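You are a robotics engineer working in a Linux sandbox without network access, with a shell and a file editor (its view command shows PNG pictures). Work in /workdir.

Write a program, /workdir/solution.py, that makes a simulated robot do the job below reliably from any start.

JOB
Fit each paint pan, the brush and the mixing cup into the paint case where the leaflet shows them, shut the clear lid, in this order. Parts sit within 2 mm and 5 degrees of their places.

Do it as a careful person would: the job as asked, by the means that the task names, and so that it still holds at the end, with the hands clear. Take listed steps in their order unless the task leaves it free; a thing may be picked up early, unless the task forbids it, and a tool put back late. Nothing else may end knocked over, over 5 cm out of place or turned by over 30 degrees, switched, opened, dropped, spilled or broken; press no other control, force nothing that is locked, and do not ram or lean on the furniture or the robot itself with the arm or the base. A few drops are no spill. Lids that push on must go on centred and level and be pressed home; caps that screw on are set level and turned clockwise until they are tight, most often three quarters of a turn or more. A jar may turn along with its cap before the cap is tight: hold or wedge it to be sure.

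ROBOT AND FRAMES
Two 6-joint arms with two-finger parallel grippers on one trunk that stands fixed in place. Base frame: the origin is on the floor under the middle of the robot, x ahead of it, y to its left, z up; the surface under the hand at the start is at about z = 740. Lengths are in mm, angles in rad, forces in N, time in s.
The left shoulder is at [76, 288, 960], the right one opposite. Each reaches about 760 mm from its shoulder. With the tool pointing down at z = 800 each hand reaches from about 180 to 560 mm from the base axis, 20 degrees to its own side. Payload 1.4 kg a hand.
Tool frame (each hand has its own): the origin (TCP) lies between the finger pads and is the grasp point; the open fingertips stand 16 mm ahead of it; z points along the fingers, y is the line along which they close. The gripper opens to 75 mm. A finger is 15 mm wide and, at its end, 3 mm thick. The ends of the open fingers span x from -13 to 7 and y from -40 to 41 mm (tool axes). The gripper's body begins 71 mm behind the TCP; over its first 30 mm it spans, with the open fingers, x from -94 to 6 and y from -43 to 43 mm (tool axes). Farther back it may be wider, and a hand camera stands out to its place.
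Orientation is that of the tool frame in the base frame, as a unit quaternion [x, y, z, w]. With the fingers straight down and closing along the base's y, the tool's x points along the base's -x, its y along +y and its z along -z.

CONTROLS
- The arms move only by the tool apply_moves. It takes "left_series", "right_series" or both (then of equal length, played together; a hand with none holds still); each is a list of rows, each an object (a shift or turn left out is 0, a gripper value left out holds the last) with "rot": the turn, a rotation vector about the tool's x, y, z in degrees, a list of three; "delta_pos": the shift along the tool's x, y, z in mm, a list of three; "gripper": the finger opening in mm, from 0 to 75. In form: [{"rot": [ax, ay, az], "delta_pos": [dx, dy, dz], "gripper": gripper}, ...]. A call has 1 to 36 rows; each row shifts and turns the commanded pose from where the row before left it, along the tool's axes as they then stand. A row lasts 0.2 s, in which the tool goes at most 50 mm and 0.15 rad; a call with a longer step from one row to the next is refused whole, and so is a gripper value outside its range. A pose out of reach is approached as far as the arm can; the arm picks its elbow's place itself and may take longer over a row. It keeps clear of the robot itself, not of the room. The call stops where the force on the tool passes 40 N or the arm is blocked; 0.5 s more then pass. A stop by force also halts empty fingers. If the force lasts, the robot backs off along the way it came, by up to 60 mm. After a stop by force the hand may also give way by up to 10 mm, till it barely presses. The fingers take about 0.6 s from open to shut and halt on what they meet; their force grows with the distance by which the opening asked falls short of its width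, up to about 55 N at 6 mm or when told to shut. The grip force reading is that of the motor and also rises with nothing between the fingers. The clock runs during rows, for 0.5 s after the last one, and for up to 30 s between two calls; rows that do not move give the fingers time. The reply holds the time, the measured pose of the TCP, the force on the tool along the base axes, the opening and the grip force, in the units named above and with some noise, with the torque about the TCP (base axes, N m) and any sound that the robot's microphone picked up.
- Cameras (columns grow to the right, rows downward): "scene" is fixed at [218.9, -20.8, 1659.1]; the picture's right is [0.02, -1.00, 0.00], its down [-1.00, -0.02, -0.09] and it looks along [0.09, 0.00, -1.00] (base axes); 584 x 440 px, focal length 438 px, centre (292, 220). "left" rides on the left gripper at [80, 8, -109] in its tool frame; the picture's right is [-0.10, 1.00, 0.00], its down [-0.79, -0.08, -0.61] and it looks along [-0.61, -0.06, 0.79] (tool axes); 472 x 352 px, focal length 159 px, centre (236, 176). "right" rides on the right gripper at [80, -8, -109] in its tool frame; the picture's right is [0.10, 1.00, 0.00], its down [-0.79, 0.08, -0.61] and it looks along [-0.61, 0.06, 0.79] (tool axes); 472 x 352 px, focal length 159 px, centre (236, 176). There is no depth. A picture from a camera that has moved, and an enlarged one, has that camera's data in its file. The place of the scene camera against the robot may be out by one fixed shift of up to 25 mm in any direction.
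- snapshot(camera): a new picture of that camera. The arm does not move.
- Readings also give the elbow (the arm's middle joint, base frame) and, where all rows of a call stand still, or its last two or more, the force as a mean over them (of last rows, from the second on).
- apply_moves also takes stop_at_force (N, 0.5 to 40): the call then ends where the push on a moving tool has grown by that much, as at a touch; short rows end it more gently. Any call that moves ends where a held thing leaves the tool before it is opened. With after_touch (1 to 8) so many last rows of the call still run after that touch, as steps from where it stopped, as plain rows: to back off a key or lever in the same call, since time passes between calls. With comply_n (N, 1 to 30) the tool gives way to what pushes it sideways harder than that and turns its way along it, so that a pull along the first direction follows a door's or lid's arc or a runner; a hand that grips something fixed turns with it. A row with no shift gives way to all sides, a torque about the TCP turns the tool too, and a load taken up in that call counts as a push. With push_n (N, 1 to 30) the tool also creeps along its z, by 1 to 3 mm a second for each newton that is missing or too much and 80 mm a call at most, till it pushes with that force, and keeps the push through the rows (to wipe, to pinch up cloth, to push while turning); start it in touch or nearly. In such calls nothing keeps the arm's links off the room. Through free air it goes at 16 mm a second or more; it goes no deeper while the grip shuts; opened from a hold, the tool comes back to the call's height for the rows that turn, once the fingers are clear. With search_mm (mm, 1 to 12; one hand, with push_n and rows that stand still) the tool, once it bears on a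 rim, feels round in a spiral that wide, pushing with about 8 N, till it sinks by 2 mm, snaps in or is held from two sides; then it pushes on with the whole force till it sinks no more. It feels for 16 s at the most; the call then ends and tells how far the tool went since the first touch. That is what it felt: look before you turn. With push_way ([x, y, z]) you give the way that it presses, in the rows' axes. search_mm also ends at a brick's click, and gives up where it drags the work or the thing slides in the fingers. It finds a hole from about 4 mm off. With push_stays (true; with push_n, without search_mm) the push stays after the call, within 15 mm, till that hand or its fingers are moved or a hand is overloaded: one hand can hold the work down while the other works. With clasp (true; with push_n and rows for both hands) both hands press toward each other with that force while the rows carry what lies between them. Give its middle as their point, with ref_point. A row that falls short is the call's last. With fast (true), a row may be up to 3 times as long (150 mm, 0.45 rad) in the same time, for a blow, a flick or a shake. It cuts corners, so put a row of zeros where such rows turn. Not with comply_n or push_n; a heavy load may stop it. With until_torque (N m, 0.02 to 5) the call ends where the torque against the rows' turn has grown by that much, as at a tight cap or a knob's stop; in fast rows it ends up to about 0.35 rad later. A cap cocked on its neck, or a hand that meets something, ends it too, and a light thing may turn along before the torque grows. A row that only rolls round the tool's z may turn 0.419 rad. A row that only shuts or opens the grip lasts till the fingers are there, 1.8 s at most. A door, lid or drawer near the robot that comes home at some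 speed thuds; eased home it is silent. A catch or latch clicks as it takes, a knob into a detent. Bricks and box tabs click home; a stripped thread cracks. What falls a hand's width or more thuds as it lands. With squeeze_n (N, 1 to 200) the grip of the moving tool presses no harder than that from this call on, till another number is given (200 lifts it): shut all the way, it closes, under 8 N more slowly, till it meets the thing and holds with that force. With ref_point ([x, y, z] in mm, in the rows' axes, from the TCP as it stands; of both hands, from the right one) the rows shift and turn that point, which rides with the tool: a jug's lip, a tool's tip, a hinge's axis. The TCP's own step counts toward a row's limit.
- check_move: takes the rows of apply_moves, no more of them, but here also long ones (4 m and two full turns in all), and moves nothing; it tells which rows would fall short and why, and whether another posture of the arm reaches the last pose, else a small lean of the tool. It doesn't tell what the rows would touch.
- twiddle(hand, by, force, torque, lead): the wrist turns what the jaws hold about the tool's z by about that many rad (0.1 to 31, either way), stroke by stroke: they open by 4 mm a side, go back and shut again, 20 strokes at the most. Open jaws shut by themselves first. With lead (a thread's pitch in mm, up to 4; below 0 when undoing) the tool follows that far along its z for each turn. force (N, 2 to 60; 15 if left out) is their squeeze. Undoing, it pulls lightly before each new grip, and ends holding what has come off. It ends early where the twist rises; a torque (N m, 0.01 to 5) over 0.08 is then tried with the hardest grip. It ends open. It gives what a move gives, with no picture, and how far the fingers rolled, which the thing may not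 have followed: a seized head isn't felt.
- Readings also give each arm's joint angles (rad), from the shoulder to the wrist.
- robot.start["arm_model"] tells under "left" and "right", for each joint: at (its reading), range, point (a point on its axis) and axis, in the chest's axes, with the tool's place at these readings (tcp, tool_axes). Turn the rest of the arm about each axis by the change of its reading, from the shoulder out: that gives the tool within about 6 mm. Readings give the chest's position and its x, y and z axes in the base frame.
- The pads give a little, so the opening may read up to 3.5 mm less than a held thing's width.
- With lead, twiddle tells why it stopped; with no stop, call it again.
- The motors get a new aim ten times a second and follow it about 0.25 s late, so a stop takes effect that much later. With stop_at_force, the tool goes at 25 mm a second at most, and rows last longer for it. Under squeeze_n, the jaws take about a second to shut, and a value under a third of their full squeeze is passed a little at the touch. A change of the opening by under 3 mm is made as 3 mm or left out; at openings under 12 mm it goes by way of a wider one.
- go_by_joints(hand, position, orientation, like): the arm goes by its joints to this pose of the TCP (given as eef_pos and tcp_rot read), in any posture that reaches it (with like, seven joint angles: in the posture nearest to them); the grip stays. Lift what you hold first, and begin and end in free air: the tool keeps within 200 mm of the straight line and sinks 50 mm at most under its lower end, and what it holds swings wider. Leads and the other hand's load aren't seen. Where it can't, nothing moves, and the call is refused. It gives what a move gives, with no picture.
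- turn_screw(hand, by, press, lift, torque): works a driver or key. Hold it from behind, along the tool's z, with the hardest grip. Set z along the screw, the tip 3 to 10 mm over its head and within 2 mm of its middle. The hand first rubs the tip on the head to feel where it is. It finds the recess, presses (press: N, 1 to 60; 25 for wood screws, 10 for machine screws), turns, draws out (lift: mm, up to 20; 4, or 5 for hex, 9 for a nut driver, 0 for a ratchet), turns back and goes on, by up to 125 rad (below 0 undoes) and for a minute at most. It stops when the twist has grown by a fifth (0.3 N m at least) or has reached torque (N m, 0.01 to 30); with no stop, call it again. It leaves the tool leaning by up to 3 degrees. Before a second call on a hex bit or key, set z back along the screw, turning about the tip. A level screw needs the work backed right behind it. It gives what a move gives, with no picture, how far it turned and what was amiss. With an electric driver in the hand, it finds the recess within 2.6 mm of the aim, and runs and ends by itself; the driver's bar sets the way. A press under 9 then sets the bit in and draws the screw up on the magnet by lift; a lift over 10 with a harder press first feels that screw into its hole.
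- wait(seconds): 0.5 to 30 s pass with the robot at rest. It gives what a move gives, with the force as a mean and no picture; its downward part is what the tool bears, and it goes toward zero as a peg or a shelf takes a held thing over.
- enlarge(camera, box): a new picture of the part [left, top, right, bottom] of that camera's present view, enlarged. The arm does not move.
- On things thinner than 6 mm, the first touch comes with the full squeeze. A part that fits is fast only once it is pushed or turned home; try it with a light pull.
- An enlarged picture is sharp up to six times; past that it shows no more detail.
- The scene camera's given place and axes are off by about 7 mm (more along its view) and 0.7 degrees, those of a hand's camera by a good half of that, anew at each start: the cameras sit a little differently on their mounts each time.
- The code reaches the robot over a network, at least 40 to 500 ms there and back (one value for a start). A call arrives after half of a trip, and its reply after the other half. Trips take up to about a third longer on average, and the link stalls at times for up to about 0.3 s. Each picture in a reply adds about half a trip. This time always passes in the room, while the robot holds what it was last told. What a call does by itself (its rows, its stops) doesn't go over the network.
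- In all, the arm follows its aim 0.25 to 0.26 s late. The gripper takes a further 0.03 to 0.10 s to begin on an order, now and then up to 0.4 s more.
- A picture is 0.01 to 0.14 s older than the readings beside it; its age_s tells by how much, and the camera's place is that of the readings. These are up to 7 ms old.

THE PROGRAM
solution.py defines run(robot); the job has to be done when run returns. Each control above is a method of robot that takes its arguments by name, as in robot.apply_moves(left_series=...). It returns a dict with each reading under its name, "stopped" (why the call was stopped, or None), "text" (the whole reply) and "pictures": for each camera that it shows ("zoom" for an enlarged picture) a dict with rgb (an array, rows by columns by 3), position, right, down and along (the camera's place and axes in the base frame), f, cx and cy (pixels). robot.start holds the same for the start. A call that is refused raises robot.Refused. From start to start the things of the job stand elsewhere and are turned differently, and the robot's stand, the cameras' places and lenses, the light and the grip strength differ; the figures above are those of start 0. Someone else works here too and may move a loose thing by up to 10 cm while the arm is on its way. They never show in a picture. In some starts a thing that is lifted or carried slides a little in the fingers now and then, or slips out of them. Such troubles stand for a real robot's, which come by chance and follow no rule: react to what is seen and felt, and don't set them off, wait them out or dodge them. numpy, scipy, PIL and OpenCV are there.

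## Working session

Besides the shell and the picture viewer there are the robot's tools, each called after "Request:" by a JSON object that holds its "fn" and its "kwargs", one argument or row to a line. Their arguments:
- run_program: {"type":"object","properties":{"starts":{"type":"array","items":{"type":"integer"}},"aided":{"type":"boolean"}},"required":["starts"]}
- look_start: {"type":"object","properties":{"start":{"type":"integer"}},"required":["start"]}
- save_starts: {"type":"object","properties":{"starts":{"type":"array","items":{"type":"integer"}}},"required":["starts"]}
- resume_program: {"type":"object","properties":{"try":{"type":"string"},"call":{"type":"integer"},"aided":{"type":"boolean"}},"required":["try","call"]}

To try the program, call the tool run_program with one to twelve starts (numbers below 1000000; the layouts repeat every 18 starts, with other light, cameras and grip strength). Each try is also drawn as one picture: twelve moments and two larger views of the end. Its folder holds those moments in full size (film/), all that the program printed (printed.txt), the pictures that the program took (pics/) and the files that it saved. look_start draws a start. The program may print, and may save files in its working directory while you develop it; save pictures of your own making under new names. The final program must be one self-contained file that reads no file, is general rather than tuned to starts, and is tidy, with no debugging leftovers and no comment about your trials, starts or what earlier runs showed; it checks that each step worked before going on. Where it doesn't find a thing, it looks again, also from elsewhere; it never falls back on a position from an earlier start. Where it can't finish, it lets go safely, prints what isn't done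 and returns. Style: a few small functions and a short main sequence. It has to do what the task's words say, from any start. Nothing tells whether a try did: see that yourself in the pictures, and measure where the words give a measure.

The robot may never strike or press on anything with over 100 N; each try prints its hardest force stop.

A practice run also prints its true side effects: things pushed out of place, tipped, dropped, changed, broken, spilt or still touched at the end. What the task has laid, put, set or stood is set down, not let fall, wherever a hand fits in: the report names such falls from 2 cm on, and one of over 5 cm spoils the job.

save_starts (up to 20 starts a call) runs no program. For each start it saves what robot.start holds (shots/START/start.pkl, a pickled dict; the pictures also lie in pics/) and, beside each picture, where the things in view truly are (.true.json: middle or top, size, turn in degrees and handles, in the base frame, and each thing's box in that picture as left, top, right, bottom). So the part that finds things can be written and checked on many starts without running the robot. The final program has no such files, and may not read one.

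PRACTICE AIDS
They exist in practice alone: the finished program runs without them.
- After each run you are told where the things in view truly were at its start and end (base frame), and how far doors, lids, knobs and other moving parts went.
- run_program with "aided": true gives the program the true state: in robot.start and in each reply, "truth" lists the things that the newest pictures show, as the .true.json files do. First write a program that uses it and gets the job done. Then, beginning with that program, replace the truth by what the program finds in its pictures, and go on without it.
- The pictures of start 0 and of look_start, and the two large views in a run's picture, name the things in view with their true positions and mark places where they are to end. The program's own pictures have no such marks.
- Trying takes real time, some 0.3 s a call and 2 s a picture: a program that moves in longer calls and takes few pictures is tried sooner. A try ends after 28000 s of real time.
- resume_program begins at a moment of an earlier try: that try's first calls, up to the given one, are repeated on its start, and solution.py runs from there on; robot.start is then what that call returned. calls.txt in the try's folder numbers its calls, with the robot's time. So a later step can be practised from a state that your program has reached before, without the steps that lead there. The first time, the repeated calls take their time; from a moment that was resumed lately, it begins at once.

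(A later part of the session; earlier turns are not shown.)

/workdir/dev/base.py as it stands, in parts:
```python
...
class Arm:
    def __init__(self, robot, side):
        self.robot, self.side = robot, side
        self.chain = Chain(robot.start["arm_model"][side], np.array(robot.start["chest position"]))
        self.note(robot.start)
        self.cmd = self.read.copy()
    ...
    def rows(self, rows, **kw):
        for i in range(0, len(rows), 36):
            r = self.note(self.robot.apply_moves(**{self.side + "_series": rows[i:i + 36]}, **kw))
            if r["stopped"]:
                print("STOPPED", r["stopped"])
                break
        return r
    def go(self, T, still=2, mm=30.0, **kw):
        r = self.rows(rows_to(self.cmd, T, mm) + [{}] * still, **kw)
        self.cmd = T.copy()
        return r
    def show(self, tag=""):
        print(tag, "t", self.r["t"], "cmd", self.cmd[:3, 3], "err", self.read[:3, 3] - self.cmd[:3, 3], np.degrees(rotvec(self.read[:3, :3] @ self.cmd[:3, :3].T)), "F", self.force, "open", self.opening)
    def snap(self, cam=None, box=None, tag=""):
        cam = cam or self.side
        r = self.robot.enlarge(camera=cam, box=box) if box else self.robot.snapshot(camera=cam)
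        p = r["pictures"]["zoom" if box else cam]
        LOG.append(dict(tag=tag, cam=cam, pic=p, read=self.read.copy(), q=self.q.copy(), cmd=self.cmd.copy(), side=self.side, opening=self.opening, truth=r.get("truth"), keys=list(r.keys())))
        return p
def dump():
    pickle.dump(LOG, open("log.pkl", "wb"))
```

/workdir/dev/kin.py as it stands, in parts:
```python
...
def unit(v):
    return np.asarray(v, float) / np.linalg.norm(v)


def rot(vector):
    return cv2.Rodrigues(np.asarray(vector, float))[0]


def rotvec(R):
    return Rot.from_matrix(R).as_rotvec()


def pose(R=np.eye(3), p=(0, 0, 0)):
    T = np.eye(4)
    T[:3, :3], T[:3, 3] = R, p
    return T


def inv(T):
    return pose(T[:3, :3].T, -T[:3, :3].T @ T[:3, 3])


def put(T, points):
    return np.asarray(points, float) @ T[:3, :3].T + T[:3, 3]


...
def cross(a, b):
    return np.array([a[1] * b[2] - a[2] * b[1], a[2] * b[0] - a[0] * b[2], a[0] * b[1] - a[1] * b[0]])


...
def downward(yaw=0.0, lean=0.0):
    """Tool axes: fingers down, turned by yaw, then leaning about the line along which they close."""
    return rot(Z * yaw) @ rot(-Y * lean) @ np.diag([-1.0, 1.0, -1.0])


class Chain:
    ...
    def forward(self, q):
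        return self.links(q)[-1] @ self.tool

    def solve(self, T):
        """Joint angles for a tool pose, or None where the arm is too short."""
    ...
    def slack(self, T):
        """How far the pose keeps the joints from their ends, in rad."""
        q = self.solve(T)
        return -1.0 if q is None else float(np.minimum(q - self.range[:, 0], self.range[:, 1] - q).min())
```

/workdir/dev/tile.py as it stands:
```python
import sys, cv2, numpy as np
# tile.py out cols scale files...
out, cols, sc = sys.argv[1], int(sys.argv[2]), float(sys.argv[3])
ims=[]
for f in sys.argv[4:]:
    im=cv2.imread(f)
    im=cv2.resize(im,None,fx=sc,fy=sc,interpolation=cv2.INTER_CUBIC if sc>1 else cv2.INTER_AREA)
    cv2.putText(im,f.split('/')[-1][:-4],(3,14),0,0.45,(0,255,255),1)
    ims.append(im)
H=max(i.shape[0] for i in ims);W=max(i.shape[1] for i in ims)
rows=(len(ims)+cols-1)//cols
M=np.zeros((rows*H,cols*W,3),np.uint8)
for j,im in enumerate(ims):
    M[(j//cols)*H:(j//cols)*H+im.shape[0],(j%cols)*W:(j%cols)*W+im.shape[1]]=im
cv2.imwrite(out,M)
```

```bash
cd /workdir; D=$(ls -d runs/*|tail -1); cat $D/printed.txt; ls $D $D/pics
```

```text
a t 4.6 cmd [400.   0. 900.] err [-7.3  6.4  1.4] [ 0.31  1.2  -0.53] F [-6.36  6.98 -2.12] open 75.0
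zero t 5.5 cmd [400.   0. 900.] err [-6.9  6.1  1.8] [ 0.2   1.09 -0.55] F [-6.92  7.33 -1.8 ] open 75.0
zero t 6.4 cmd [400.   0. 900.] err [-6.9  6.1  1.8] [ 0.2   1.09 -0.55] F [-6.75  7.7  -1.57] open 75.0
zero t 7.3 cmd [400.   0. 900.] err [-6.9  6.1  1.8] [ 0.2   1.09 -0.55] F [-6.65  7.35 -2.19] open 75.0
[1, 0, 0] t 8.7 cmd [401.   0. 900.] err [-5.9  4.4  3. ] [-0.04  0.75 -0.47] F [-7.4   7.35 -1.69] open 75.0
[1, 0, 0] t 10.0 cmd [402.   0. 900.] err [-5.8  3.9  3. ] [-0.04  0.64 -0.47] F [-7.21  7.67 -1.86] open 75.0
[1, 0, 0] t 11.3 cmd [403.   0. 900.] err [-4.7  2.4  3.4] [-0.16  0.51 -0.49] F [-7.04  6.85 -2.03] open 75.0
[1, 0, 0] t 12.7 cmd [404.   0. 900.] err [-5.   2.8  2.7] [-0.18  0.64 -0.37] F [-7.46  6.86 -1.71] open 75.0
[-1, 0, 0] t 14.0 cmd [403.   0. 900.] err [-4.7  1.9  3. ] [-0.16  0.64 -0.49] F [-6.59  7.23 -1.83] open 75.0
[-1, 0, 0] t 15.3 cmd [402.   0. 900.] err [-3.9  1.7  2.9] [-0.16  0.64 -0.49] F [-6.58  7.1  -1.5 ] open 75.0
[-1, 0, 0] t 16.6 cmd [401.   0. 900.] err [-2.9  1.8  3. ] [-0.16  0.64 -0.49] F [-5.37  5.88 -1.69] open 75.0
[-1, 0, 0] t 17.9 cmd [400.   0. 900.] err [-2.1  1.7  3. ] [-0.16  0.64 -0.49] F [-2.86  3.24 -0.4 ] open 75.0
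[0, 1, 0] t 19.2 cmd [400.   1. 900.] err [-2.1  0.8  3. ] [-0.16  0.51 -0.49] F [-1.2   1.93  0.26] open 75.0
[0, 1, 0] t 20.6 cmd [400.   2. 900.] err [-2.  0.  3.] [-0.16  0.51 -0.49] F [ 0.25 -0.02  1.08] open 75.0
[0, 1, 0] t 21.9 cmd [400.   3. 900.] err [-1.9 -0.9  3. ] [-0.16  0.51 -0.49] F [ 0.55 -0.48  0.96] open 75.0
[0, 1, 0] t 23.2 cmd [400.   4. 900.] err [-1.3 -1.6  3. ] [-0.29  0.51 -0.39] F [ 1.64 -1.39  1.13] open 75.0
[0, -1, 0] t 24.6 cmd [400.   3. 900.] err [-1.7 -1.1  3. ] [-0.27  0.51 -0.5 ] F [ 1.56 -0.96  1.71] open 75.0
[0, -1, 0] t 25.8 cmd [400.   2. 900.] err [-1.8 -0.3  3. ] [-0.27  0.51 -0.5 ] F [-0.54  1.29  0.31] open 75.0
[0, -1, 0] t 27.1 cmd [400.   1. 900.] err [-1.9  0.6  3. ] [-0.27  0.51 -0.5 ] F [-1.49  1.8   0.01] open 75.0
[0, -1, 0] t 28.5 cmd [400.   0. 900.] err [-1.9  1.5  3. ] [-0.27  0.51 -0.5 ] F [-2.85  3.52 -0.54] open 75.0
[0, 0, 1] t 29.8 cmd [400.   0. 901.] err [-2.   1.5  2.1] [-0.27  0.51 -0.5 ] F [-2.77  3.52 -1.21] open 75.0
[0, 0, 1] t 31.1 cmd [400.   0. 902.] err [-1.9  1.5  1.1] [-0.27  0.51 -0.5 ] F [-4.07  4.64 -1.71] open 75.0
[0, 0, 1] t 32.4 cmd [400.   0. 903.] err [-1.9  1.5  0.1] [-0.27  0.51 -0.5 ] F [-5.17  5.68 -2.26] open 75.0
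[0, 0, 1] t 33.7 cmd [400.   0. 904.] err [-1.9  1.5 -0.9] [-0.27  0.51 -0.5 ] F [-5.46  6.1  -2.74] open 75.0
[0, 0, -1] t 35.0 cmd [400.   0. 903.] err [-1.8  1.6  0.1] [-0.27  0.51 -0.5 ] F [-4.29  4.68 -2.09] open 75.0
[0, 0, -1] t 36.3 cmd [400.   0. 902.] err [-1.8  1.6  1.1] [-0.27  0.51 -0.5 ] F [-3.11  3.74 -0.94] open 75.0
[0, 0, -1] t 37.6 cmd [400.   0. 901.] err [-1.8  1.6  2. ] [-0.27  0.51 -0.5 ] F [-2.75  2.87 -0.64] open 75.0
[0, 0, -1] t 38.9 cmd [400.   0. 900.] err [-1.8  1.6  3. ] [-0.27  0.51 -0.5 ] F [-1.78  2.15 -0.14] open 75.0
view t 40.8 cmd [400.   0. 860.] err [ 1.6 -2.  10.9] [-1.1  -0.42 -0.4 ] F [ 0.86 -0.31  3.1 ] open 75.0
view t 43.5 cmd [420.   0. 810.] err [ 3.5 -2.1 11.3] [-1.59 -0.31  0.66] F [ 1.1  -0.24  2.5 ] open 75.0
view t 46.1 cmd [420.  70. 800.] err [-1.3  1.1 -7.1] [1.03 0.74 0.62] F [ 5.05 -4.85 -1.83] open 75.0
view t 49.2 cmd [420. -70. 800.] err [-0.3  0.3  6.3] [-0.83 -0.06 -0.45] F [-6.15  7.82  0.47] open 75.0
view t 52.3 cmd [380.   0. 850.] err [ -4.3   3.4 -11.6] [1.6  0.8  0.34] F [-2.7   1.86 -2.91] open 75.0
view t 57.1 cmd [400.   0. 830.] err [ 4.8  0.3 10.5] [-0.48 -1.1   0.93] F [ 2.15 -1.51  2.32] open 75.0
view t 60.8 cmd [400.   0. 830.] err [-4.5 -2.  -8.6] [ 0.67  1.35 -0.95] F [ 6.54 -6.66 -1.02] open 75.0
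runs/004_start0:
calls.txt
film
film.png
log.pkl
pics
printed.txt
solution.py

runs/004_start0/pics:
000_left.json
000_left.png
000_right.json
000_right.png
000_scene.json
000_scene.png
038_left.json
038_left.png
039_zoom.json
039_zoom.png
042_left.json
042_left.png
043_zoom.json
043_zoom.png
045_left.json
045_left.png
046_zoom.json
046_zoom.png
049_left.json
049_left.png
050_zoom.json
050_zoom.png
052_left.json
052_left.png
053_zoom.json
053_zoom.png
056_left.json
056_left.png
057_zoom.json
057_zoom.png
059_left.json
059_left.png
060_zoom.json
060_zoom.png
```

```bash
cd /workdir; P=runs/004_start0/pics; python3 dev/tile.py view/a.png 4 1 $P/038_left.png $P/042_left.png $P/052_left.png $P/056_left.png $P/039_zoom.png $P/043_zoom.png $P/053_zoom.png $P/057_zoom.png $P/045_left.png $P/046_zoom.png $P/050_zoom.png $P/060_zoom.png
```

```text
(no output)
```

View /workdir/view/a.png

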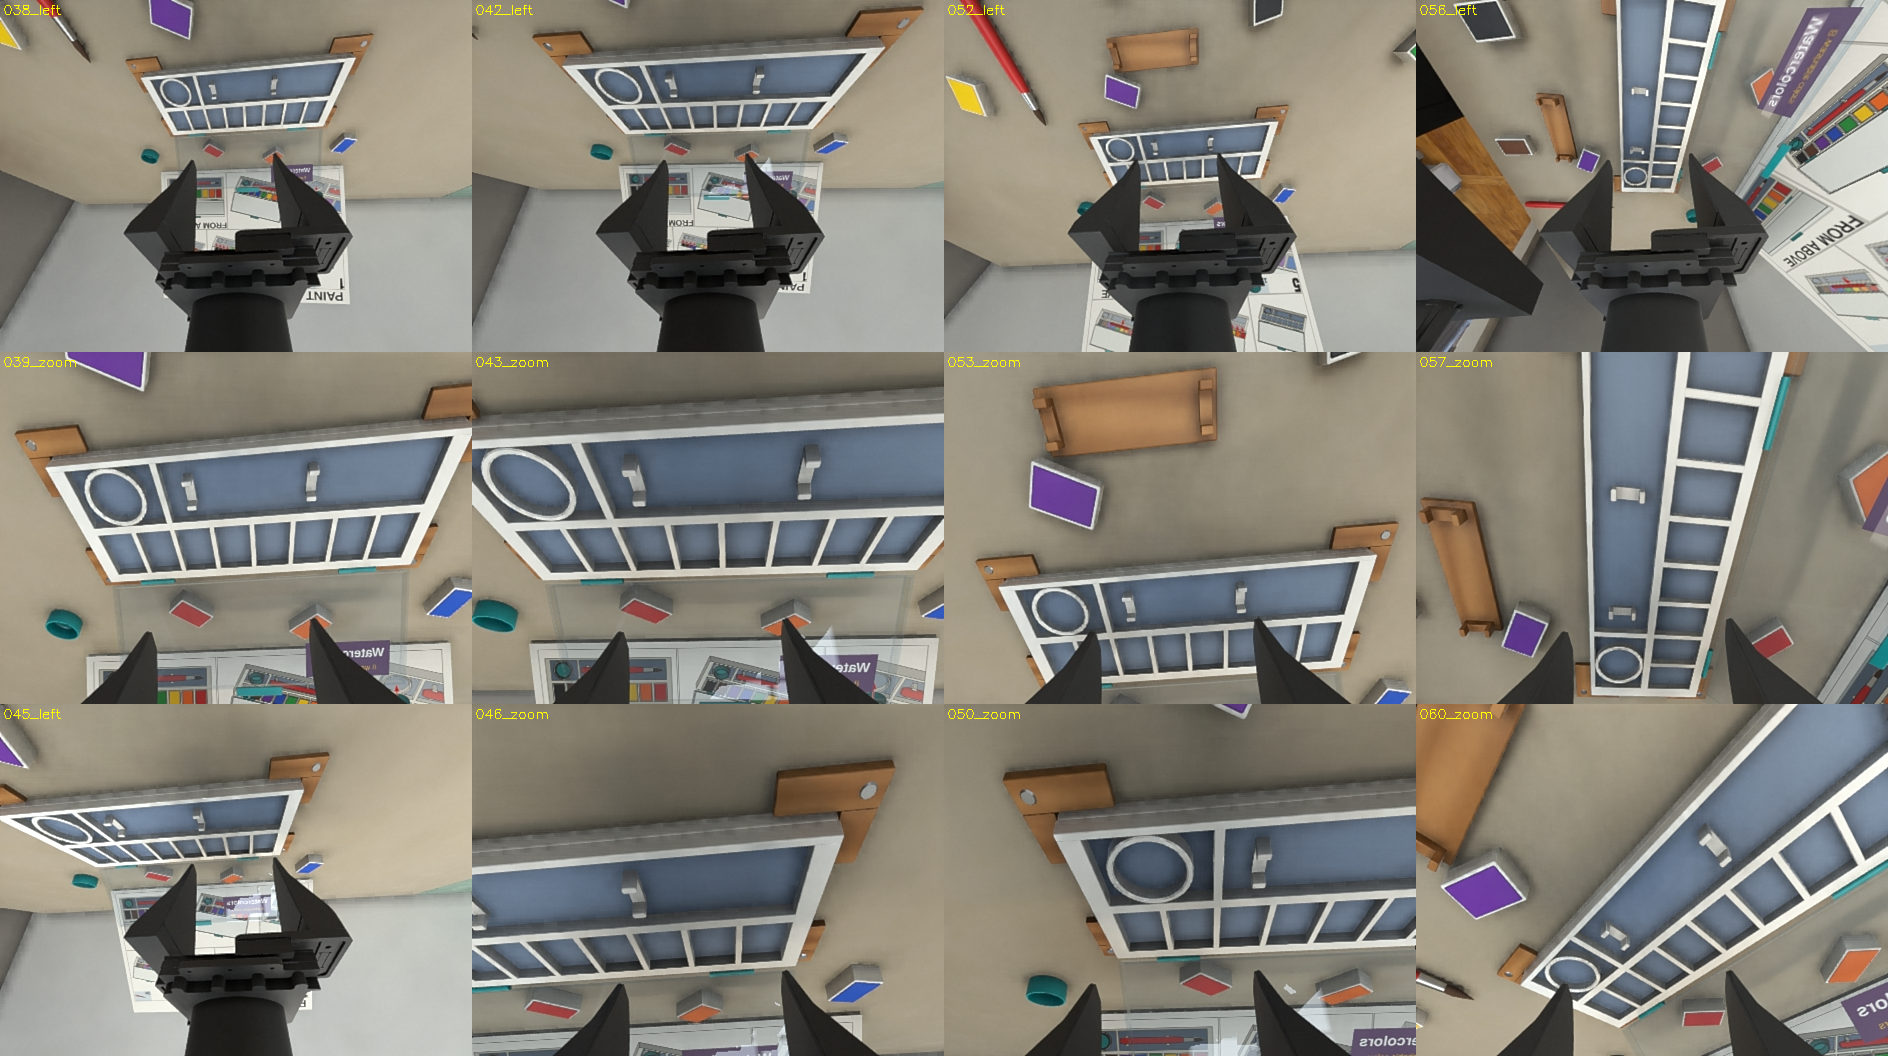

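```bash
cd /workdir; cat > dev/rect.py <<'E'
import sys; sys.path.insert(0,'dev')
from kin import *
import json
def load(f):
    p=json.load(open(f+'.json')); p={k:np.array(v) if isinstance(v,list) else v for k,v in p.items()}
    p['rgb']=cv2.imread(f+'.png')[:,:,::-1].copy(); return p
def rect(p,z,x0,x1,y0,y1,s):
    xs=np.arange(x1,x0,-1/s); ys=np.arange(y1,y0,-1/s)
    P=np.stack([*np.meshgrid(xs,ys,indexing='ij'),np.full((len(xs),len(ys)),z)],-1)-p['position']
    u=p['f']*(P@p['right'])/(P@p['along'])+p['cx']-.5; v=p['f']*(P@p['down'])/(P@p['along'])+p['cy']-.5
    return cv2.remap(p['rgb'],u.astype('f4'),v.astype('f4'),cv2.INTER_CUBIC),xs,ys
def edges(prof,c,th=6):
    g=np.gradient(cv2.GaussianBlur(prof[None].astype('f4'),(0,0),1.5)[0]); out=[]
    for i in range(1,len(g)-1):
        if abs(g[i])>th and abs(g[i])>=abs(g[i-1]) and abs(g[i])>abs(g[i+1]):
            a,b,d=abs(g[i-1:i+2]); o=.5*(a-d)/(a-2*b+d)
            out.append(('+' if g[i]>0 else '-')+'%.2f'%(c[i]+o*(c[1]-c[0])))
    return ' '.join(out)
if __name__=='__main__':
  for f in ('008','009'):
    p=load(f'runs/003_start0/pics/{f}_zoom')
    im,xs,ys=rect(p,750,350,490,-150,150,8)
    cv2.imwrite(f'view/r{f}.png',im[:,:,::-1])
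    g=im[:,:,0].astype(float)
    for x in (435,395,405):
        i=np.argmin(abs(xs-x)); print(f,'x',x,edges(g[i-4:i+4].mean(0),ys,3))
    for y in (95,40,20,-42,-55,-88,-95):
        i=np.argmin(abs(ys-y)); print(f,'y',y,edges(g[:,i-4:i+4].mean(1),xs,3))
E
python3 dev/rect.py;  python3 dev/tile.py view/a.png 1 0.6 view/r008.png view/r009.png
```

```text
008 x 435 +146.12 +139.82 -128.78 +128.17 -118.63 +93.59 -90.19 +65.27 -62.00 +36.96 -33.83 +8.77 -5.46 +-19.50 --22.82 --43.95
008 x 395 +144.69 +127.86 -118.31 -117.08 --44.64
008 x 405 +145.04 +128.03 -118.40 +93.37 -90.23 -89.03 +65.09 -61.94 +36.83 -33.67 +8.27 --44.47
008 y 95 +471.60 -453.41 +452.18 -450.64 +449.07 -442.04 -440.27 +404.88 -399.34 -397.87 +360.10 -356.94 -354.73
008 y 40 +472.69 -450.59 +449.88 -442.27 +441.59 -440.60 +405.14 -399.74 -398.23 -361.31 +360.50 -357.34 -355.05
008 y 20 +473.09 +450.04 -442.52 -440.76 +405.25 -399.76 -398.27 +360.64 -357.44 -355.13
008 y -42 +474.32 +450.34 -442.95 -406.53 +405.72 -400.20 -398.75 +361.02 -357.81 -355.67
008 y -55 
008 y -88 
008 y -95 
009 x 435 +29.97 +8.81 -5.46 +-19.54 --22.84 +-47.68 --51.04 +-76.08 --79.37 +-103.65 +-104.44 --113.87 +-114.69 --126.40
009 x 395 +28.99 +-47.65 --51.61 +-67.11 +-67.90 --70.26 --71.24 --72.36 --73.41 +-88.00 +-89.40 --92.72 +-104.57 --114.21 +-115.00
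009 x 405 +29.23 +8.40 -5.59 --22.62 --114.18
009 y 95 
009 y 40 
009 y 20 +473.09 +450.05 -442.52 -440.75 +405.25 -399.77 -398.27 +360.63 -357.43 -355.13
009 y -42 +474.32 +450.33 -442.95 -441.18 -406.52 +405.72 -400.20 -398.74 +361.04 -357.81 -355.66
009 y -55 +474.58 +450.44 -442.95 +405.76 -400.26 -398.80 -361.84 +361.09 -357.95 -355.61
009 y -88 +475.24 -454.70 +453.29 -451.67 +450.46 -443.18 -441.46 +406.01 -400.47 +399.86 -399.10 +398.23 -396.17 -395.11 -393.69 +366.41 -363.50 -362.26 +361.41 -358.06 -355.90
009 y -95 +475.38 -462.07 +461.42 -451.52 +450.70 -443.18 +439.81 +406.08 -400.57 -399.00 +392.68 -388.37 -387.62 -387.18 +374.96 +373.13 -369.62 -369.03 +361.35 -358.16 -355.97 +355.15 +353.58
```

View /workdir/view/a.png

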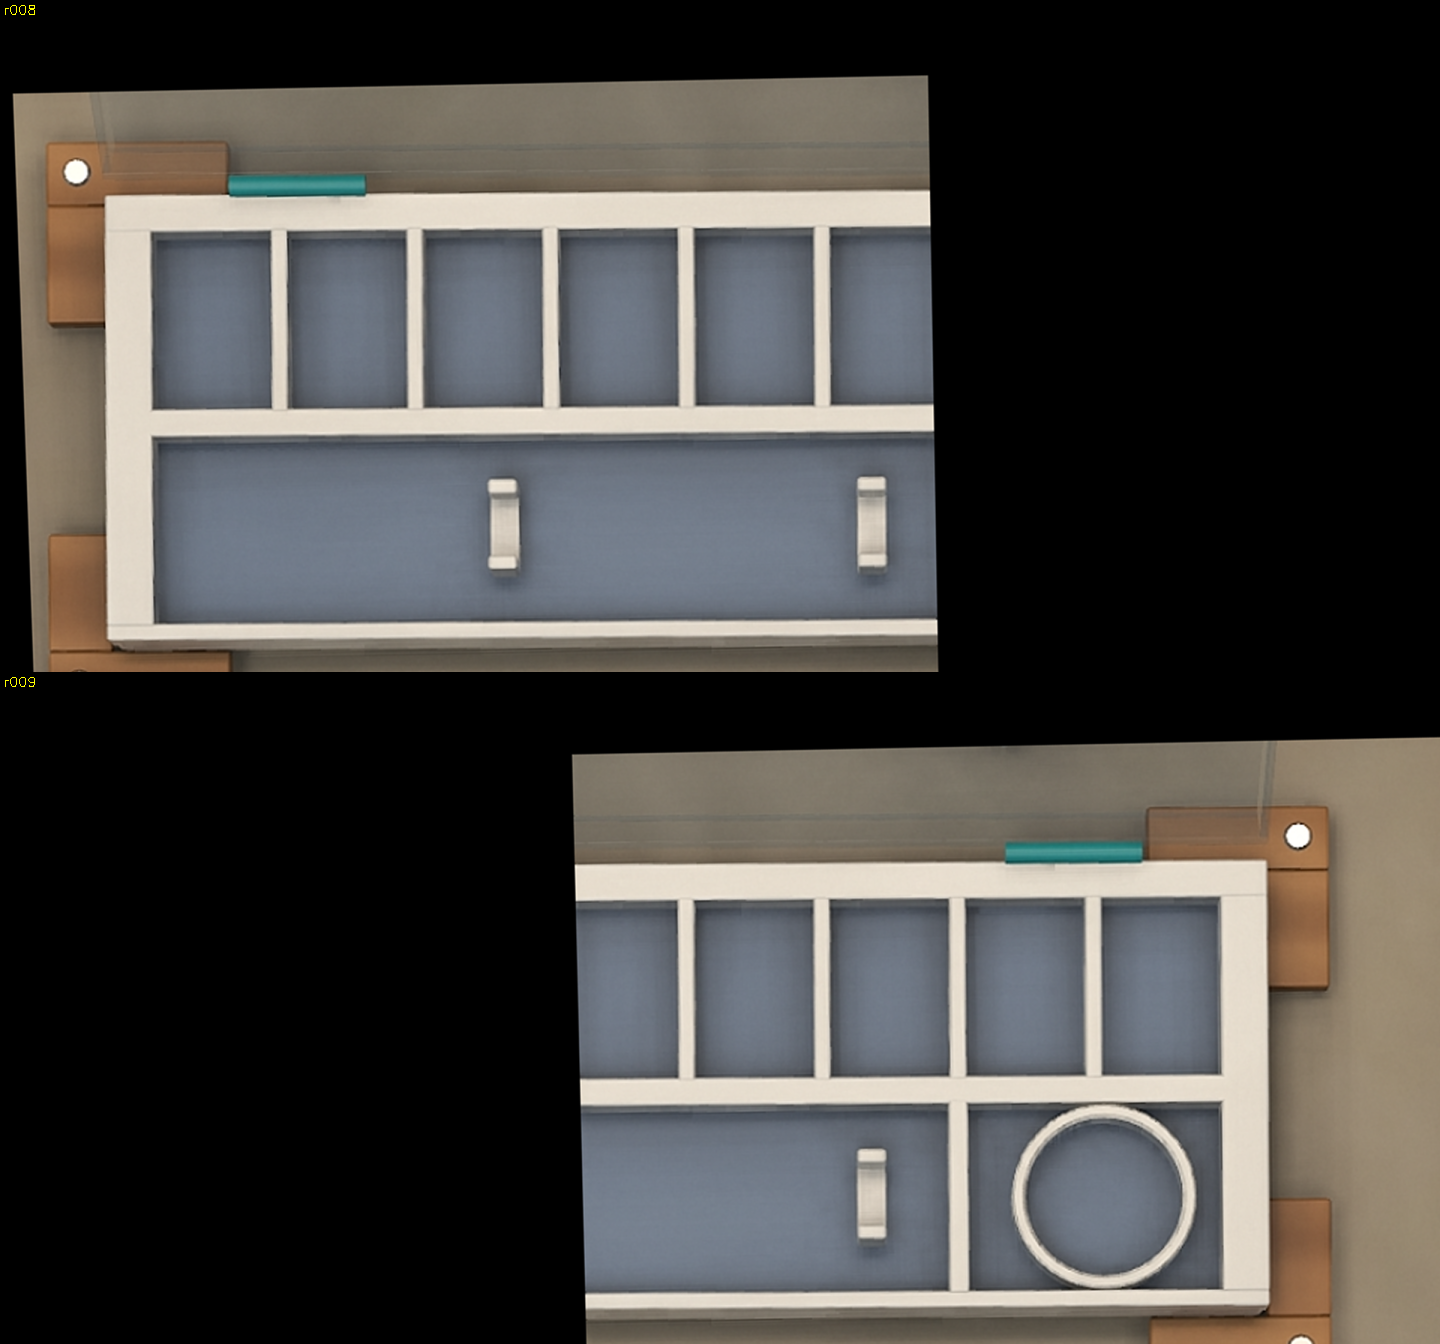

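```bash
cd /workdir; cat > dev/vis.py <<'E'


def camera_of(pic):
    R = np.column_stack([pic["right"], pic["down"], pic["along"]])
    return pose(Rot.from_matrix(R).as_matrix(), pic["position"])


def project(pic, points):
    """Pixel indices of points given in the camera's axes."""
    return pic["f"] * points[..., :2] / np.maximum(points[..., 2:], 1.0) + [pic["cx"] - 0.5, pic["cy"] - 0.5]


def sample(image, uv):
    return cv2.remap(image, uv[..., 0].astype("f4"), uv[..., 1].astype("f4"), cv2.INTER_LINEAR, borderMode=cv2.BORDER_REPLICATE)


def edge(a, b, dark, step=2.0, trim=1.2):
    """Rows of point, direction and way to the dark side along a straight edge."""
    a, b = np.array(a, float), np.array(b, float)
    length = np.linalg.norm(b - a)
    along = np.linspace(trim, length - trim, max(2, int(length / step)))
    d = (b - a) / length
    return np.array([[a + s * d, d, dark] for s in along])


def frame(x0, x1, y0, y1, z, sign, step=2.0):
    """Edges of a level rectangle that is bright inside (sign 1) or outside (-1)."""
    return np.concatenate([edge((x0, y0, z), (x0, y1, z), -sign * X, step), edge((x1, y0, z), (x1, y1, z), sign * X, step),
                           edge((x0, y0, z), (x1, y0, z), -sign * Y, step), edge((x0, y1, z), (x1, y1, z), sign * Y, step)])


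def ring(centre, radius, sign, n=48):
    out = np.array([[np.cos(a), np.sin(a), 0] for a in np.arange(n) * 2 * np.pi / n])
    return np.stack([centre + radius * out, np.cross(Z, out), sign * out], 1)


def find_edges(pic, image, T, edges, reach, least=6.0):
    """Nearest strong step from bright to dark across each edge: normals, offsets in pixels, and which were in view."""
    P = put(T, edges[:, 0])
    uv = project(pic, P)
    t = project(pic, P + 0.1 * edges[:, 1] @ T[:3, :3].T) - uv
    n = t[:, ::-1] * [1, -1] / np.maximum(np.linalg.norm(t, axis=1), 1e-9)[:, None]
    n *= np.sign(((project(pic, P + 0.1 * edges[:, 2] @ T[:3, :3].T) - uv) * n).sum(1))[:, None]
    steps = np.arange(-int(reach) - 2, int(reach) + 3)
    line = uv[:, None] + steps[None, :, None] * n[:, None]
    side = n[:, None, ::-1] * [1, -1]
    profile = (sample(image, line) + sample(image, line + side) + sample(image, line - side)) / 3
    slope = (profile[:, :-2] - profile[:, 2:]) / 2
    mid = slope[:, 1:-1]
    peak = (mid >= slope[:, :-2]) & (mid >= slope[:, 2:]) & (mid > least)
    k = np.argmax(peak * mid * np.exp(-0.5 * (steps[2:-2] / (0.7 * reach)) ** 2), 1)
    i = np.arange(len(k))
    a, b, c = slope[i, k], slope[i, k + 1], slope[i, k + 2]
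    offset = steps[k + 2] + 0.5 * (a - c) / np.minimum(a - 2 * b + c, -1e-6)
    h, w = image.shape
    seen = (P[:, 2] > 20) & (uv > 3).all(1) & (uv < [w - 4, h - 4]).all(1)
    return P, uv, n, np.where(peak[i, k] & seen, offset, np.nan), seen
E
cat > dev/t_case.py <<'E'
import sys; sys.path.insert(0,'dev')
exec(open('dev/kin.py').read()); exec(open('dev/vis.py').read())
import pickle
from scipy.optimize import least_squares
np.set_printoptions(precision=2, suppress=True, linewidth=200)
H=9.
def case_edges():
    E=[frame(1.5,38.5,98-28*i-12.5,98-28*i+12.5,0,-1) for i in range(8)]
    E+=[frame(-43,-4,-54,110.5,0,-1,3),frame(-43,-4,-110.5,-58,0,-1,3),frame(-46,46,-120,120,0,1,4)]
    return np.concatenate(E)
CE=case_edges()
def white(p): return cv2.GaussianBlur(p['rgb'].min(2).astype('f4'),(0,0),0.8)
def fit(p,T,E,reaches):
    im=white(p)
    for r in reaches:
        P,uv,n,o,seen=find_edges(p,im,T,E,r,4); ok=np.isfinite(o)
        if ok.sum()<20: return T,0,None
        P,n,o=P[ok],n[ok],o[ok]
        g=np.column_stack([n,-(n*P[:,:2]).sum(1)/P[:,2]])*p['f']/P[:,2:]
        c=P.mean(0); J=np.column_stack([np.cross(P-c,g),g,np.ones(len(g))])
        x=np.zeros(7)
        for it in range(5):
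            w=1/(1+((o-J@x)/(r/(2+it)))**2)
            x=np.linalg.solve((J.T*w)@J+np.diag([100]*3+[.01]*3+[50]),(J.T*w)@o)
        R=rot(x[:3]); T=pose(R,c-R@c+x[3:6])@T
    res=o-J@x
    return T,(abs(res)<1).sum()/max(seen.sum(),1),(np.median(abs(res)),x[6],ok.sum())
def draw(p,T,E,im=None):
    im=p['rgb'][:,:,::-1].copy() if im is None else im
    for u in project(p,put(T,E[:,0])): cv2.circle(im,tuple(int(round(a)) for a in u),0,(0,0,255),-1)
    return im
if __name__=='__main__':
  L=pickle.load(open('runs/004_start0/log.pkl','rb'))
  Tc=pose(p=(415,0,740+H)); rng=np.random.default_rng(0); out=[]
  for a,b in zip(L[::2],L[1::2]):
    p=a['pic']; C=camera_of(p); best=(None,0)
    for k in range(150):
        D=pose(rot(rng.normal(0,.04,3)),rng.normal(0,4,3))
        T,s,i=fit(p,inv(a['read']@D@inv(a['read'])@C)@Tc,CE,[8,6,4,3,2])
        if s>best[1]: best=(T,s,i)
    T,s,i=fit(b['pic'],best[0],CE,[4,3,2,2])
    true=Tc@inv(T)@inv(C)@a['read']
    print(a['tag'],'%.2f %.2f'%(best[1],s),np.array(i),'dp',true[:3,3]-a['read'][:3,3],'dr',np.degrees(rotvec(true[:3,:3]@a['read'][:3,:3].T)),'wide-zoom',(inv(T)[:3,3]-inv(best[0])[:3,3]), (inv(a['read'])@C)[:3,3])
    out.append((b['pic'],T))
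  pickle.dump(out,open('dev/case_views.pkl','wb'))
E
time python3 dev/t_case.py
```

```text
v0 1.00 1.00 [  0.1    0.19 837.  ] dp [-7.8  -4.75 -1.31] dr [-1.8  -3.41  0.46] wide-zoom [0.22 0.05 0.14] [  80.48    7.78 -110.28]
v1 1.00 1.00 [  0.1    0.21 760.  ] dp [-8.68 -3.7   0.85] dr [-2.   -3.3   0.56] wide-zoom [ 0.1  -0.01 -0.21] [  80.57    8.03 -110.11]
v2 0.99 1.00 [  0.11   0.22 601.  ] dp [-8.96 -4.12  1.73] dr [-1.57 -3.46  0.22] wide-zoom [ 0.04  0.09 -0.24] [  80.44    8.18 -110.13]
v3 0.99 0.99 [  0.11   0.22 564.  ] dp [-9.9  -4.23 -0.66] dr [-2.18 -3.01  0.32] wide-zoom [0.08 0.1  0.06] [  80.64    7.9  -109.99]
v4 0.85 0.85 [  0.11   0.17 716.  ] dp [-6.81 -5.15 -5.6 ] dr [-1.28 -3.74  0.25] wide-zoom [0.33 0.15 0.27] [  80.72    7.78 -110.21]
v5 0.99 1.00 [  0.11   0.19 751.  ] dp [-1.87 -4.81 -3.31] dr [-1.41 -3.3   0.63] wide-zoom [ 0.82 -0.23  0.25] [  80.73    7.96 -110.22]
v6 0.98 0.99 [  0.08   0.22 741.  ] dp [-6.96 -4.08 -1.65] dr [-1.51 -3.19  0.17] wide-zoom [ 0.14  0.16 -0.01] [  80.57    7.92 -110.01]
real	0m11.198s
user	0m10.696s
sys	0m0.485s
```

```bash
cd /workdir; cat > dev/t_h.py <<'E'
exec(open('dev/t_case.py').read().split("if __name__")[0])
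V=pickle.load(open('dev/case_views.pkl','rb'))
def plane(p,T,o,a,b,na,nb,s,grid=True):
    u=np.arange(0,na,1/s); v=np.arange(0,nb,1/s)
    P=np.array(o)+u[None,:,None]*np.array(a)+v[:,None,None]*np.array(b)
    im=sample(p['rgb'],project(p,put(T,P)))[:,:,::-1].copy()
    if grid:
        for k in range(0,nb,5): im[k*s,::8]=(0,0,255)
        for k in range(0,na,5): im[::8,k*s]=(0,0,255)
    return im
ims=[]
ims.append(plane(*V[4],(38.5,30,15),-Y,-Z,40,30,10))
ims.append(plane(*V[1],(38.5,30,15),-Y,-Z,40,30,10))
ims.append(plane(*V[3],(-46,-90,15),-Y,-Z,40,30,10))
ims.append(plane(*V[2],(-46,130,15),-Y,-Z,40,30,10))
ims.append(plane(*V[5],(-43,41,15),X,-Z,40,30,10))
ims.append(plane(*V[5],(-43,-35,15),X,-Z,40,30,10))
ims.append(plane(*V[3],(-3,-66,0),-Y,-X,40,40,10)[:300])
ims.append(plane(*V[0],(-3,-66,0),-Y,-X,40,40,10)[:300])
cv2.imwrite('view/a.png',np.vstack([np.hstack(ims[:4]),np.hstack(ims[4:])]))
for p,T in V: print(inv(T)[:3,3])
E
python3 dev/t_h.py
```

```text
[-135.88    4.87  194.16]
[-127.23    3.04  122.73]
[-131.37   73.85   97.74]
[-131.6   -62.87  107.28]
[-132.44    4.52  189.78]
[-28.51  79.72 194.8 ]
[-106.58   72.73  148.36]
```

View /workdir/view/a.png

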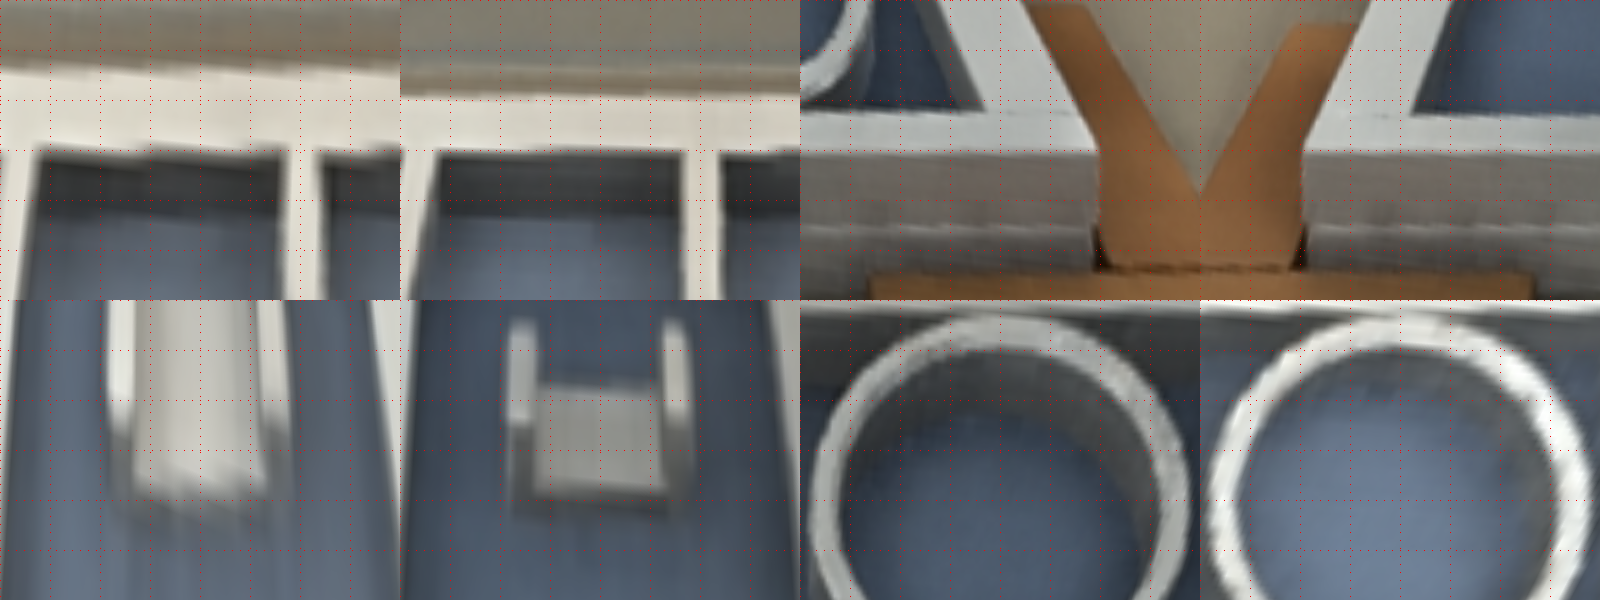

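```bash
cd /workdir; cat > dev/e2.py <<'E'
def zoom_on(A, cam, pic, P, half, tag):
    C = camera_of(pic); c = put(inv(C), P); u = project(pic, c); r = pic["f"] * half / c[2]
    return A.snap(cam, [float(max(0, u[0] - 1.33 * r)), float(max(0, u[1] - r)), float(min(584, u[0] + 1.33 * r)), float(min(440, u[1] + r))], tag)

def run(robot):
    L = Arm(robot, "left"); R = Arm(robot, "right")
    sc = robot.start["pictures"]["scene"]
    R.go(pose(downward(0), (300, -400, 980)))
    zoom_on(L, "scene", sc, np.array([625., -95, 795]), 70, "leaf")
    zoom_on(L, "scene", sc, np.array([680., 42, 873]), 190, "leaf")
    zoom_on(L, "scene", sc, np.array([510., -50, 800]), 70, "lid")
    zoom_on(L, "scene", sc, np.array([490., 60, 790]), 60, "lid")
    zoom_on(L, "scene", sc, np.array([290., -60, 750]), 60, "rest")
    p = np.array([330., 130, 850])
    v = unit(p + [0, 0, 50] - sc["position"])
    zt = unit(-Z + v * v[2])
    for name, Rm in (("y", np.column_stack([np.cross(-v, zt), -v, zt])), ("x", np.column_stack([-v, np.cross(zt, -v), zt]))):
        L.go(pose(Rm, p + ([0,0,0] if name=="y" else [0,0,0])), still=4); L.show(name)
        for g in (75, 36):
            L.rows([{"gripper": g}, {}, {}])
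            zoom_on(L, "scene", sc, put(L.read, [-10, 0, -60]), 100, name)
            zoom_on(L, "scene", sc, put(L.read, [0, 0, -5]), 45, name + "tip")
    L.go(pose(downward(0, 0.3), (330, 130, 900)), still=4)
    for g in (75, 50, 36, 12, 0):
        L.rows([{"gripper": g}, {}, {}]); L.show("g")
        L.snap(box=[176, 140, 296, 230], tag="fing")
    L.rows([{"gripper": 75}])
    rng = np.random.default_rng(0)
    for A, ys in ((L, 1), (R, -1)):
        for base in (pose(downward(-1.5 * ys, 0.3), (420, 20 * ys, 900)), pose(downward(0, 0), (300, 250 * ys, 850))):
            q0 = A.chain.solve(base)
            A.go(base)
            for k in range(8):
                s = rng.choice([-1, 1], 6) if k % 2 == 0 else -s
                q = q0 + 0.05 * s
                A.go(A.chain.forward(q), still=3)
                print(A.side, s, np.degrees(q - A.q), A.force)
        A.go(pose(downward(0), (300, 400 * ys, 980)))
    for A, ys in ((L, 1), (R, -1)):
        for yaw, lean, p in ((0, 0, (380, 0, 900)), (0, .5, (470, -50, 880)), (-1.5, 0, (400, -50, 850)), (-1.5, .4, (400, -80, 850)), (-1, 0, (380, 100, 850)), (0.8, 0.2, (330, -100, 880)), (-.5, .3, (300, 150, 950)), (0.5, .3, (300, -150, 950)), (0, .2, (300, 250, 950))):
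            T = pose(downward(yaw * ys, lean), (p[0], -50 + ys * (p[1] + 50), p[2]))
            if A.chain.slack(T) < 0.1:
                print("skip", yaw, lean, p); continue
            A.go(T, still=4)
            A.snap(tag="cal")
        A.go(pose(downward(0), (300, 400 * ys, 980)))
    dump()
E
cat dev/kin.py dev/vis.py dev/base.py dev/e2.py > solution.py
```

```text
(no output)
```

Request:
{"fn": "run_program", "kwargs": {
  "starts": [1]
}}

```text
start 1: the program ran to its end; ended at 169 s after 104 calls; force stops 0; side effects: none; picture: runs/005_start1/film.png
truly, at the start (base frame, mm): red paint pan middle [436.0, -264.0, 747.0], turned 178.0 degrees; orange paint pan middle [519.0, 155.0, 747.0], turned -94.0 degrees; yellow paint pan middle [213.0, -135.0, 747.0], turned 44.0 degrees; green paint pan middle [531.0, 86.0, 747.0], turned -81.0 degrees; blue paint pan middle [329.0, 19.0, 747.0], turned -52.0 degrees; purple paint pan middle [309.0, -270.0, 747.0], turned -70.0 degrees; brown paint pan middle [418.0, 214.0, 747.0], turned -103.0 degrees; black paint pan middle [254.0, 18.0, 747.0], turned 4.0 degrees; paint brush middle [430.0, -372.0, 746.0], turned 175.0 degrees; mixing cup middle [300.0, -165.0, 748.0], turned -140.0 degrees; clear lid middle [501.0, -50.0, 787.0], turned to 130.0 degrees (shut 0.0, open 130.0); paint case middle [415.0, -50.0, 749.0], turned -90.0 degrees; leaflet middle [680.0, 42.0, 873.0], turned -91.0 degrees
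truly, at the end (base frame, mm): red paint pan middle [436.0, -264.0, 747.0], turned 178.0 degrees; orange paint pan middle [519.0, 155.0, 747.0], turned -94.0 degrees; yellow paint pan middle [213.0, -135.0, 747.0], turned 44.0 degrees; green paint pan middle [531.0, 86.0, 747.0], turned -81.0 degrees; blue paint pan middle [329.0, 19.0, 747.0], turned -52.0 degrees; purple paint pan middle [309.0, -270.0, 747.0], turned -70.0 degrees; brown paint pan middle [418.0, 214.0, 747.0], turned -103.0 degrees; black paint pan middle [254.0, 18.0, 747.0], turned 4.0 degrees; paint brush middle [430.0, -372.0, 746.0], turned 175.0 degrees; mixing cup middle [300.0, -165.0, 748.0], turned -140.0 degrees; clear lid middle [501.0, -50.0, 787.0], turned to 130.0 degrees (shut 0.0, open 130.0); paint case middle [415.0, -50.0, 749.0], turned -90.0 degrees
truly, parts that move: clear lid turns from 0 (shut) to 130 (open) degrees: 130 at the start, 130 to 130 on the way, 130 at the end
[-0.44 -1.42 -0.83  0.66  0.1   0.34] [-0.16 -0.72 -2.92]
left [ 1  1  1 -1 -1 -1] [ 0.25  1.1   0.49 -0.88 -0.87 -0.92] [0.46 0.17 2.47]
left [1 1 1 1 1 1] [0.25 0.99 0.6  0.44 0.33 0.34] [-1.4   2.26  0.88]
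left [-1 -1 -1 -1 -1 -1] [-0.38 -1.93 -0.03 -1.17 -0.87 -0.63] [ 0.27 -0.99 -2.22]
left [ 1  1 -1  1  1 -1] [ 0.19  0.93  0.14  0.78  0.45 -0.52] [-1.76  1.58  0.95]
left [-1 -1  1 -1 -1  1] [-0.38 -1.3   0.72 -0.88 -0.99  0.4 ] [ 8.34 -5.54  1.39]
left [-1  1  1 -1  1  1] [-0.49  1.12  0.57 -0.9   0.67  0.37] [ 0.43 -1.01  2.81]
left [ 1 -1 -1  1 -1 -1] [ 0.26 -0.83 -0.81  0.3  -1.04 -0.95] [ 0.16  0.85 -3.1 ]
left [ 1 -1 -1  1 -1  1] [ 0.26 -0.83 -0.81  0.42 -0.87  0.48] [ 0.91  1.15 -3.18]
left [-1  1  1 -1  1 -1] [-0.55  1.34  0.57 -1.19  0.45 -0.78] [-0.71 -1.42  2.5 ]
left [-1 -1 -1 -1 -1 -1] [-0.49 -0.72 -0.98 -0.67 -0.87 -0.66] [-0.05 -0.91 -3.08]
left [1 1 1 1 1 1] [0.26 1.12 0.62 0.24 0.45 0.37] [0.33 1.2  2.59]
left [-1 -1 -1  1  1  1] [-0.55 -0.83 -0.7   0.13  0.27  0.14] [ 0.29 -1.2  -3.16]
left [ 1  1  1 -1 -1 -1] [ 0.26  0.94  0.74 -1.02 -0.87 -1.18] [0.91 0.93 2.8 ]
right [-1  1  1 -1 -1  1] [-0.05  1.15  0.42 -0.86 -0.54  0.62] [-1.27 -0.71  2.14]
right [ 1 -1 -1  1  1 -1] [ 0.47 -1.37 -0.33  0.06  0.9  -0.29] [-0.78 -0.65 -3.33]
right [ 1  1 -1  1  1  1] [ 0.47  1.04 -0.33  0.06  0.5   0.79] [-3.47 -3.96 -0.17]
right [-1 -1  1 -1 -1 -1] [ 0.01 -1.49  0.82 -0.97 -0.54 -0.64] [7.65 5.41 0.93]
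right [ 1  1  1 -1  1 -1] [ 0.18  0.86  0.42 -0.63  0.84 -0.41] [-0.71 -0.53  1.69]
right [-1 -1 -1  1 -1  1] [-0.16 -0.85 -1.18  0.86 -0.59  0.79] [-1.1  -0.43 -3.47]
right [ 1  1  1  1 -1 -1] [ 0.24  0.63  1.11  0.17 -0.42 -0.29] [0.68 0.13 2.2 ]
right [-1 -1 -1 -1  1  1] [-0.16 -1.49 -0.33 -1.55  0.84  0.62] [-1.08 -0.22 -3.09]
right [-1 -1  1  1 -1  1] [-0.28 -0.88  0.56  0.52 -0.47  0.52] [ 5.07  1.83 -0.9 ]
right [ 1  1 -1 -1  1 -1] [ 0.63  0.96 -0.87 -0.91  0.84 -0.4 ] [-5.52 -2.01  0.07]
right [ 1 -1  1  1 -1 -1] [ 0.35 -1.22  0.85  0.41 -0.59 -0.28] [ 5.4   0.07 -1.08]
right [-1  1 -1 -1  1  1] [-0.17  0.73 -0.7  -1.08  0.56  0.75] [-5.79  0.12  0.2 ]
right [ 1  1  1 -1  1 -1] [ 0.75  0.73  0.96 -0.79  0.67 -0.17] [ 0.35 -0.79  2.69]
right [-1 -1 -1  1 -1  1] [-0.17 -1.11 -0.82  0.24 -0.47  0.86] [-0.71  0.63 -3.31]
right [-1  1 -1 -1  1  1] [-0.17  0.61 -0.82 -0.79  0.67  0.52] [-4.78 -0.35  0.2 ]
right [ 1 -1  1  1 -1 -1] [ 0.86 -0.88  0.45  0.64 -0.36 -0.11] [ 5.6  -0.08 -1.13]
skip -1.5 0 (400, -50, 850)
skip 0.5 0.3 (300, -150, 950)
```

```bash
cd /workdir; cat > dev/t_g.py <<'E'
exec(open('dev/t_case.py').read().split("if __name__")[0])
L=pickle.load(open('runs/005_start1/log.pkl','rb'))
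def plane(p,T,o,a,b,na,nb,s,g=10):
    u=np.arange(0,na,1/s); v=np.arange(0,nb,1/s)
    P=np.array(o)+u[None,:,None]*np.array(a)+v[:,None,None]*np.array(b)
    im=sample(p['rgb'],project(p,put(T,P)))[:,:,::-1].copy()
    im=(255*(im/255.)**.6).astype('u1')
    for k in range(0,nb,g): im[int(k*s),::4]=(0,0,255)
    for k in range(0,na,g): im[::4,int(k*s)]=(0,0,255)
    return im
ims=[];tips=[]
for l in L:
    p=l['pic']; T=inv(camera_of(p))@l['read']
    if l['tag']=='y': ims.append(plane(p,T,(-130,0,-160),X,Z,240,200,1.9,20))
    if l['tag']=='x': ims.append(plane(p,T,(0,-120,-160),Y,Z,240,200,1.9,20))
    if l['tag']=='ytip': tips.append(plane(p,T,(-60,0,-50),X,Z,120,100,3.8))
    if l['tag']=='xtip': tips.append(plane(p,T,(0,-60,-50),Y,Z,120,100,3.8))
cv2.imwrite('view/a.png',np.vstack([np.hstack(ims),np.hstack(tips)]))
E
python3 dev/t_g.py; ls runs/005_start1/pics/*zoom.png | tr '\n' ' '; P=runs/005_start1/pics; python3 dev/tile.py view/b.png 3 1 $(ls $P/*zoom.png | head -5) $(ls $P/*zoom.png | tail -3|head -1)
```

```text
runs/005_start1/pics/002_zoom.png runs/005_start1/pics/003_zoom.png runs/005_start1/pics/004_zoom.png runs/005_start1/pics/005_zoom.png runs/005_start1/pics/006_zoom.png runs/005_start1/pics/010_zoom.png runs/005_start1/pics/011_zoom.png runs/005_start1/pics/013_zoom.png runs/005_start1/pics/014_zoom.png runs/005_start1/pics/018_zoom.png runs/005_start1/pics/019_zoom.png runs/005_start1/pics/021_zoom.png runs/005_start1/pics/022_zoom.png runs/005_start1/pics/026_zoom.png runs/005_start1/pics/028_zoom.png runs/005_start1/pics/030_zoom.png runs/005_start1/pics/033_zoom.png runs/005_start1/pics/035_zoom.png 
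```

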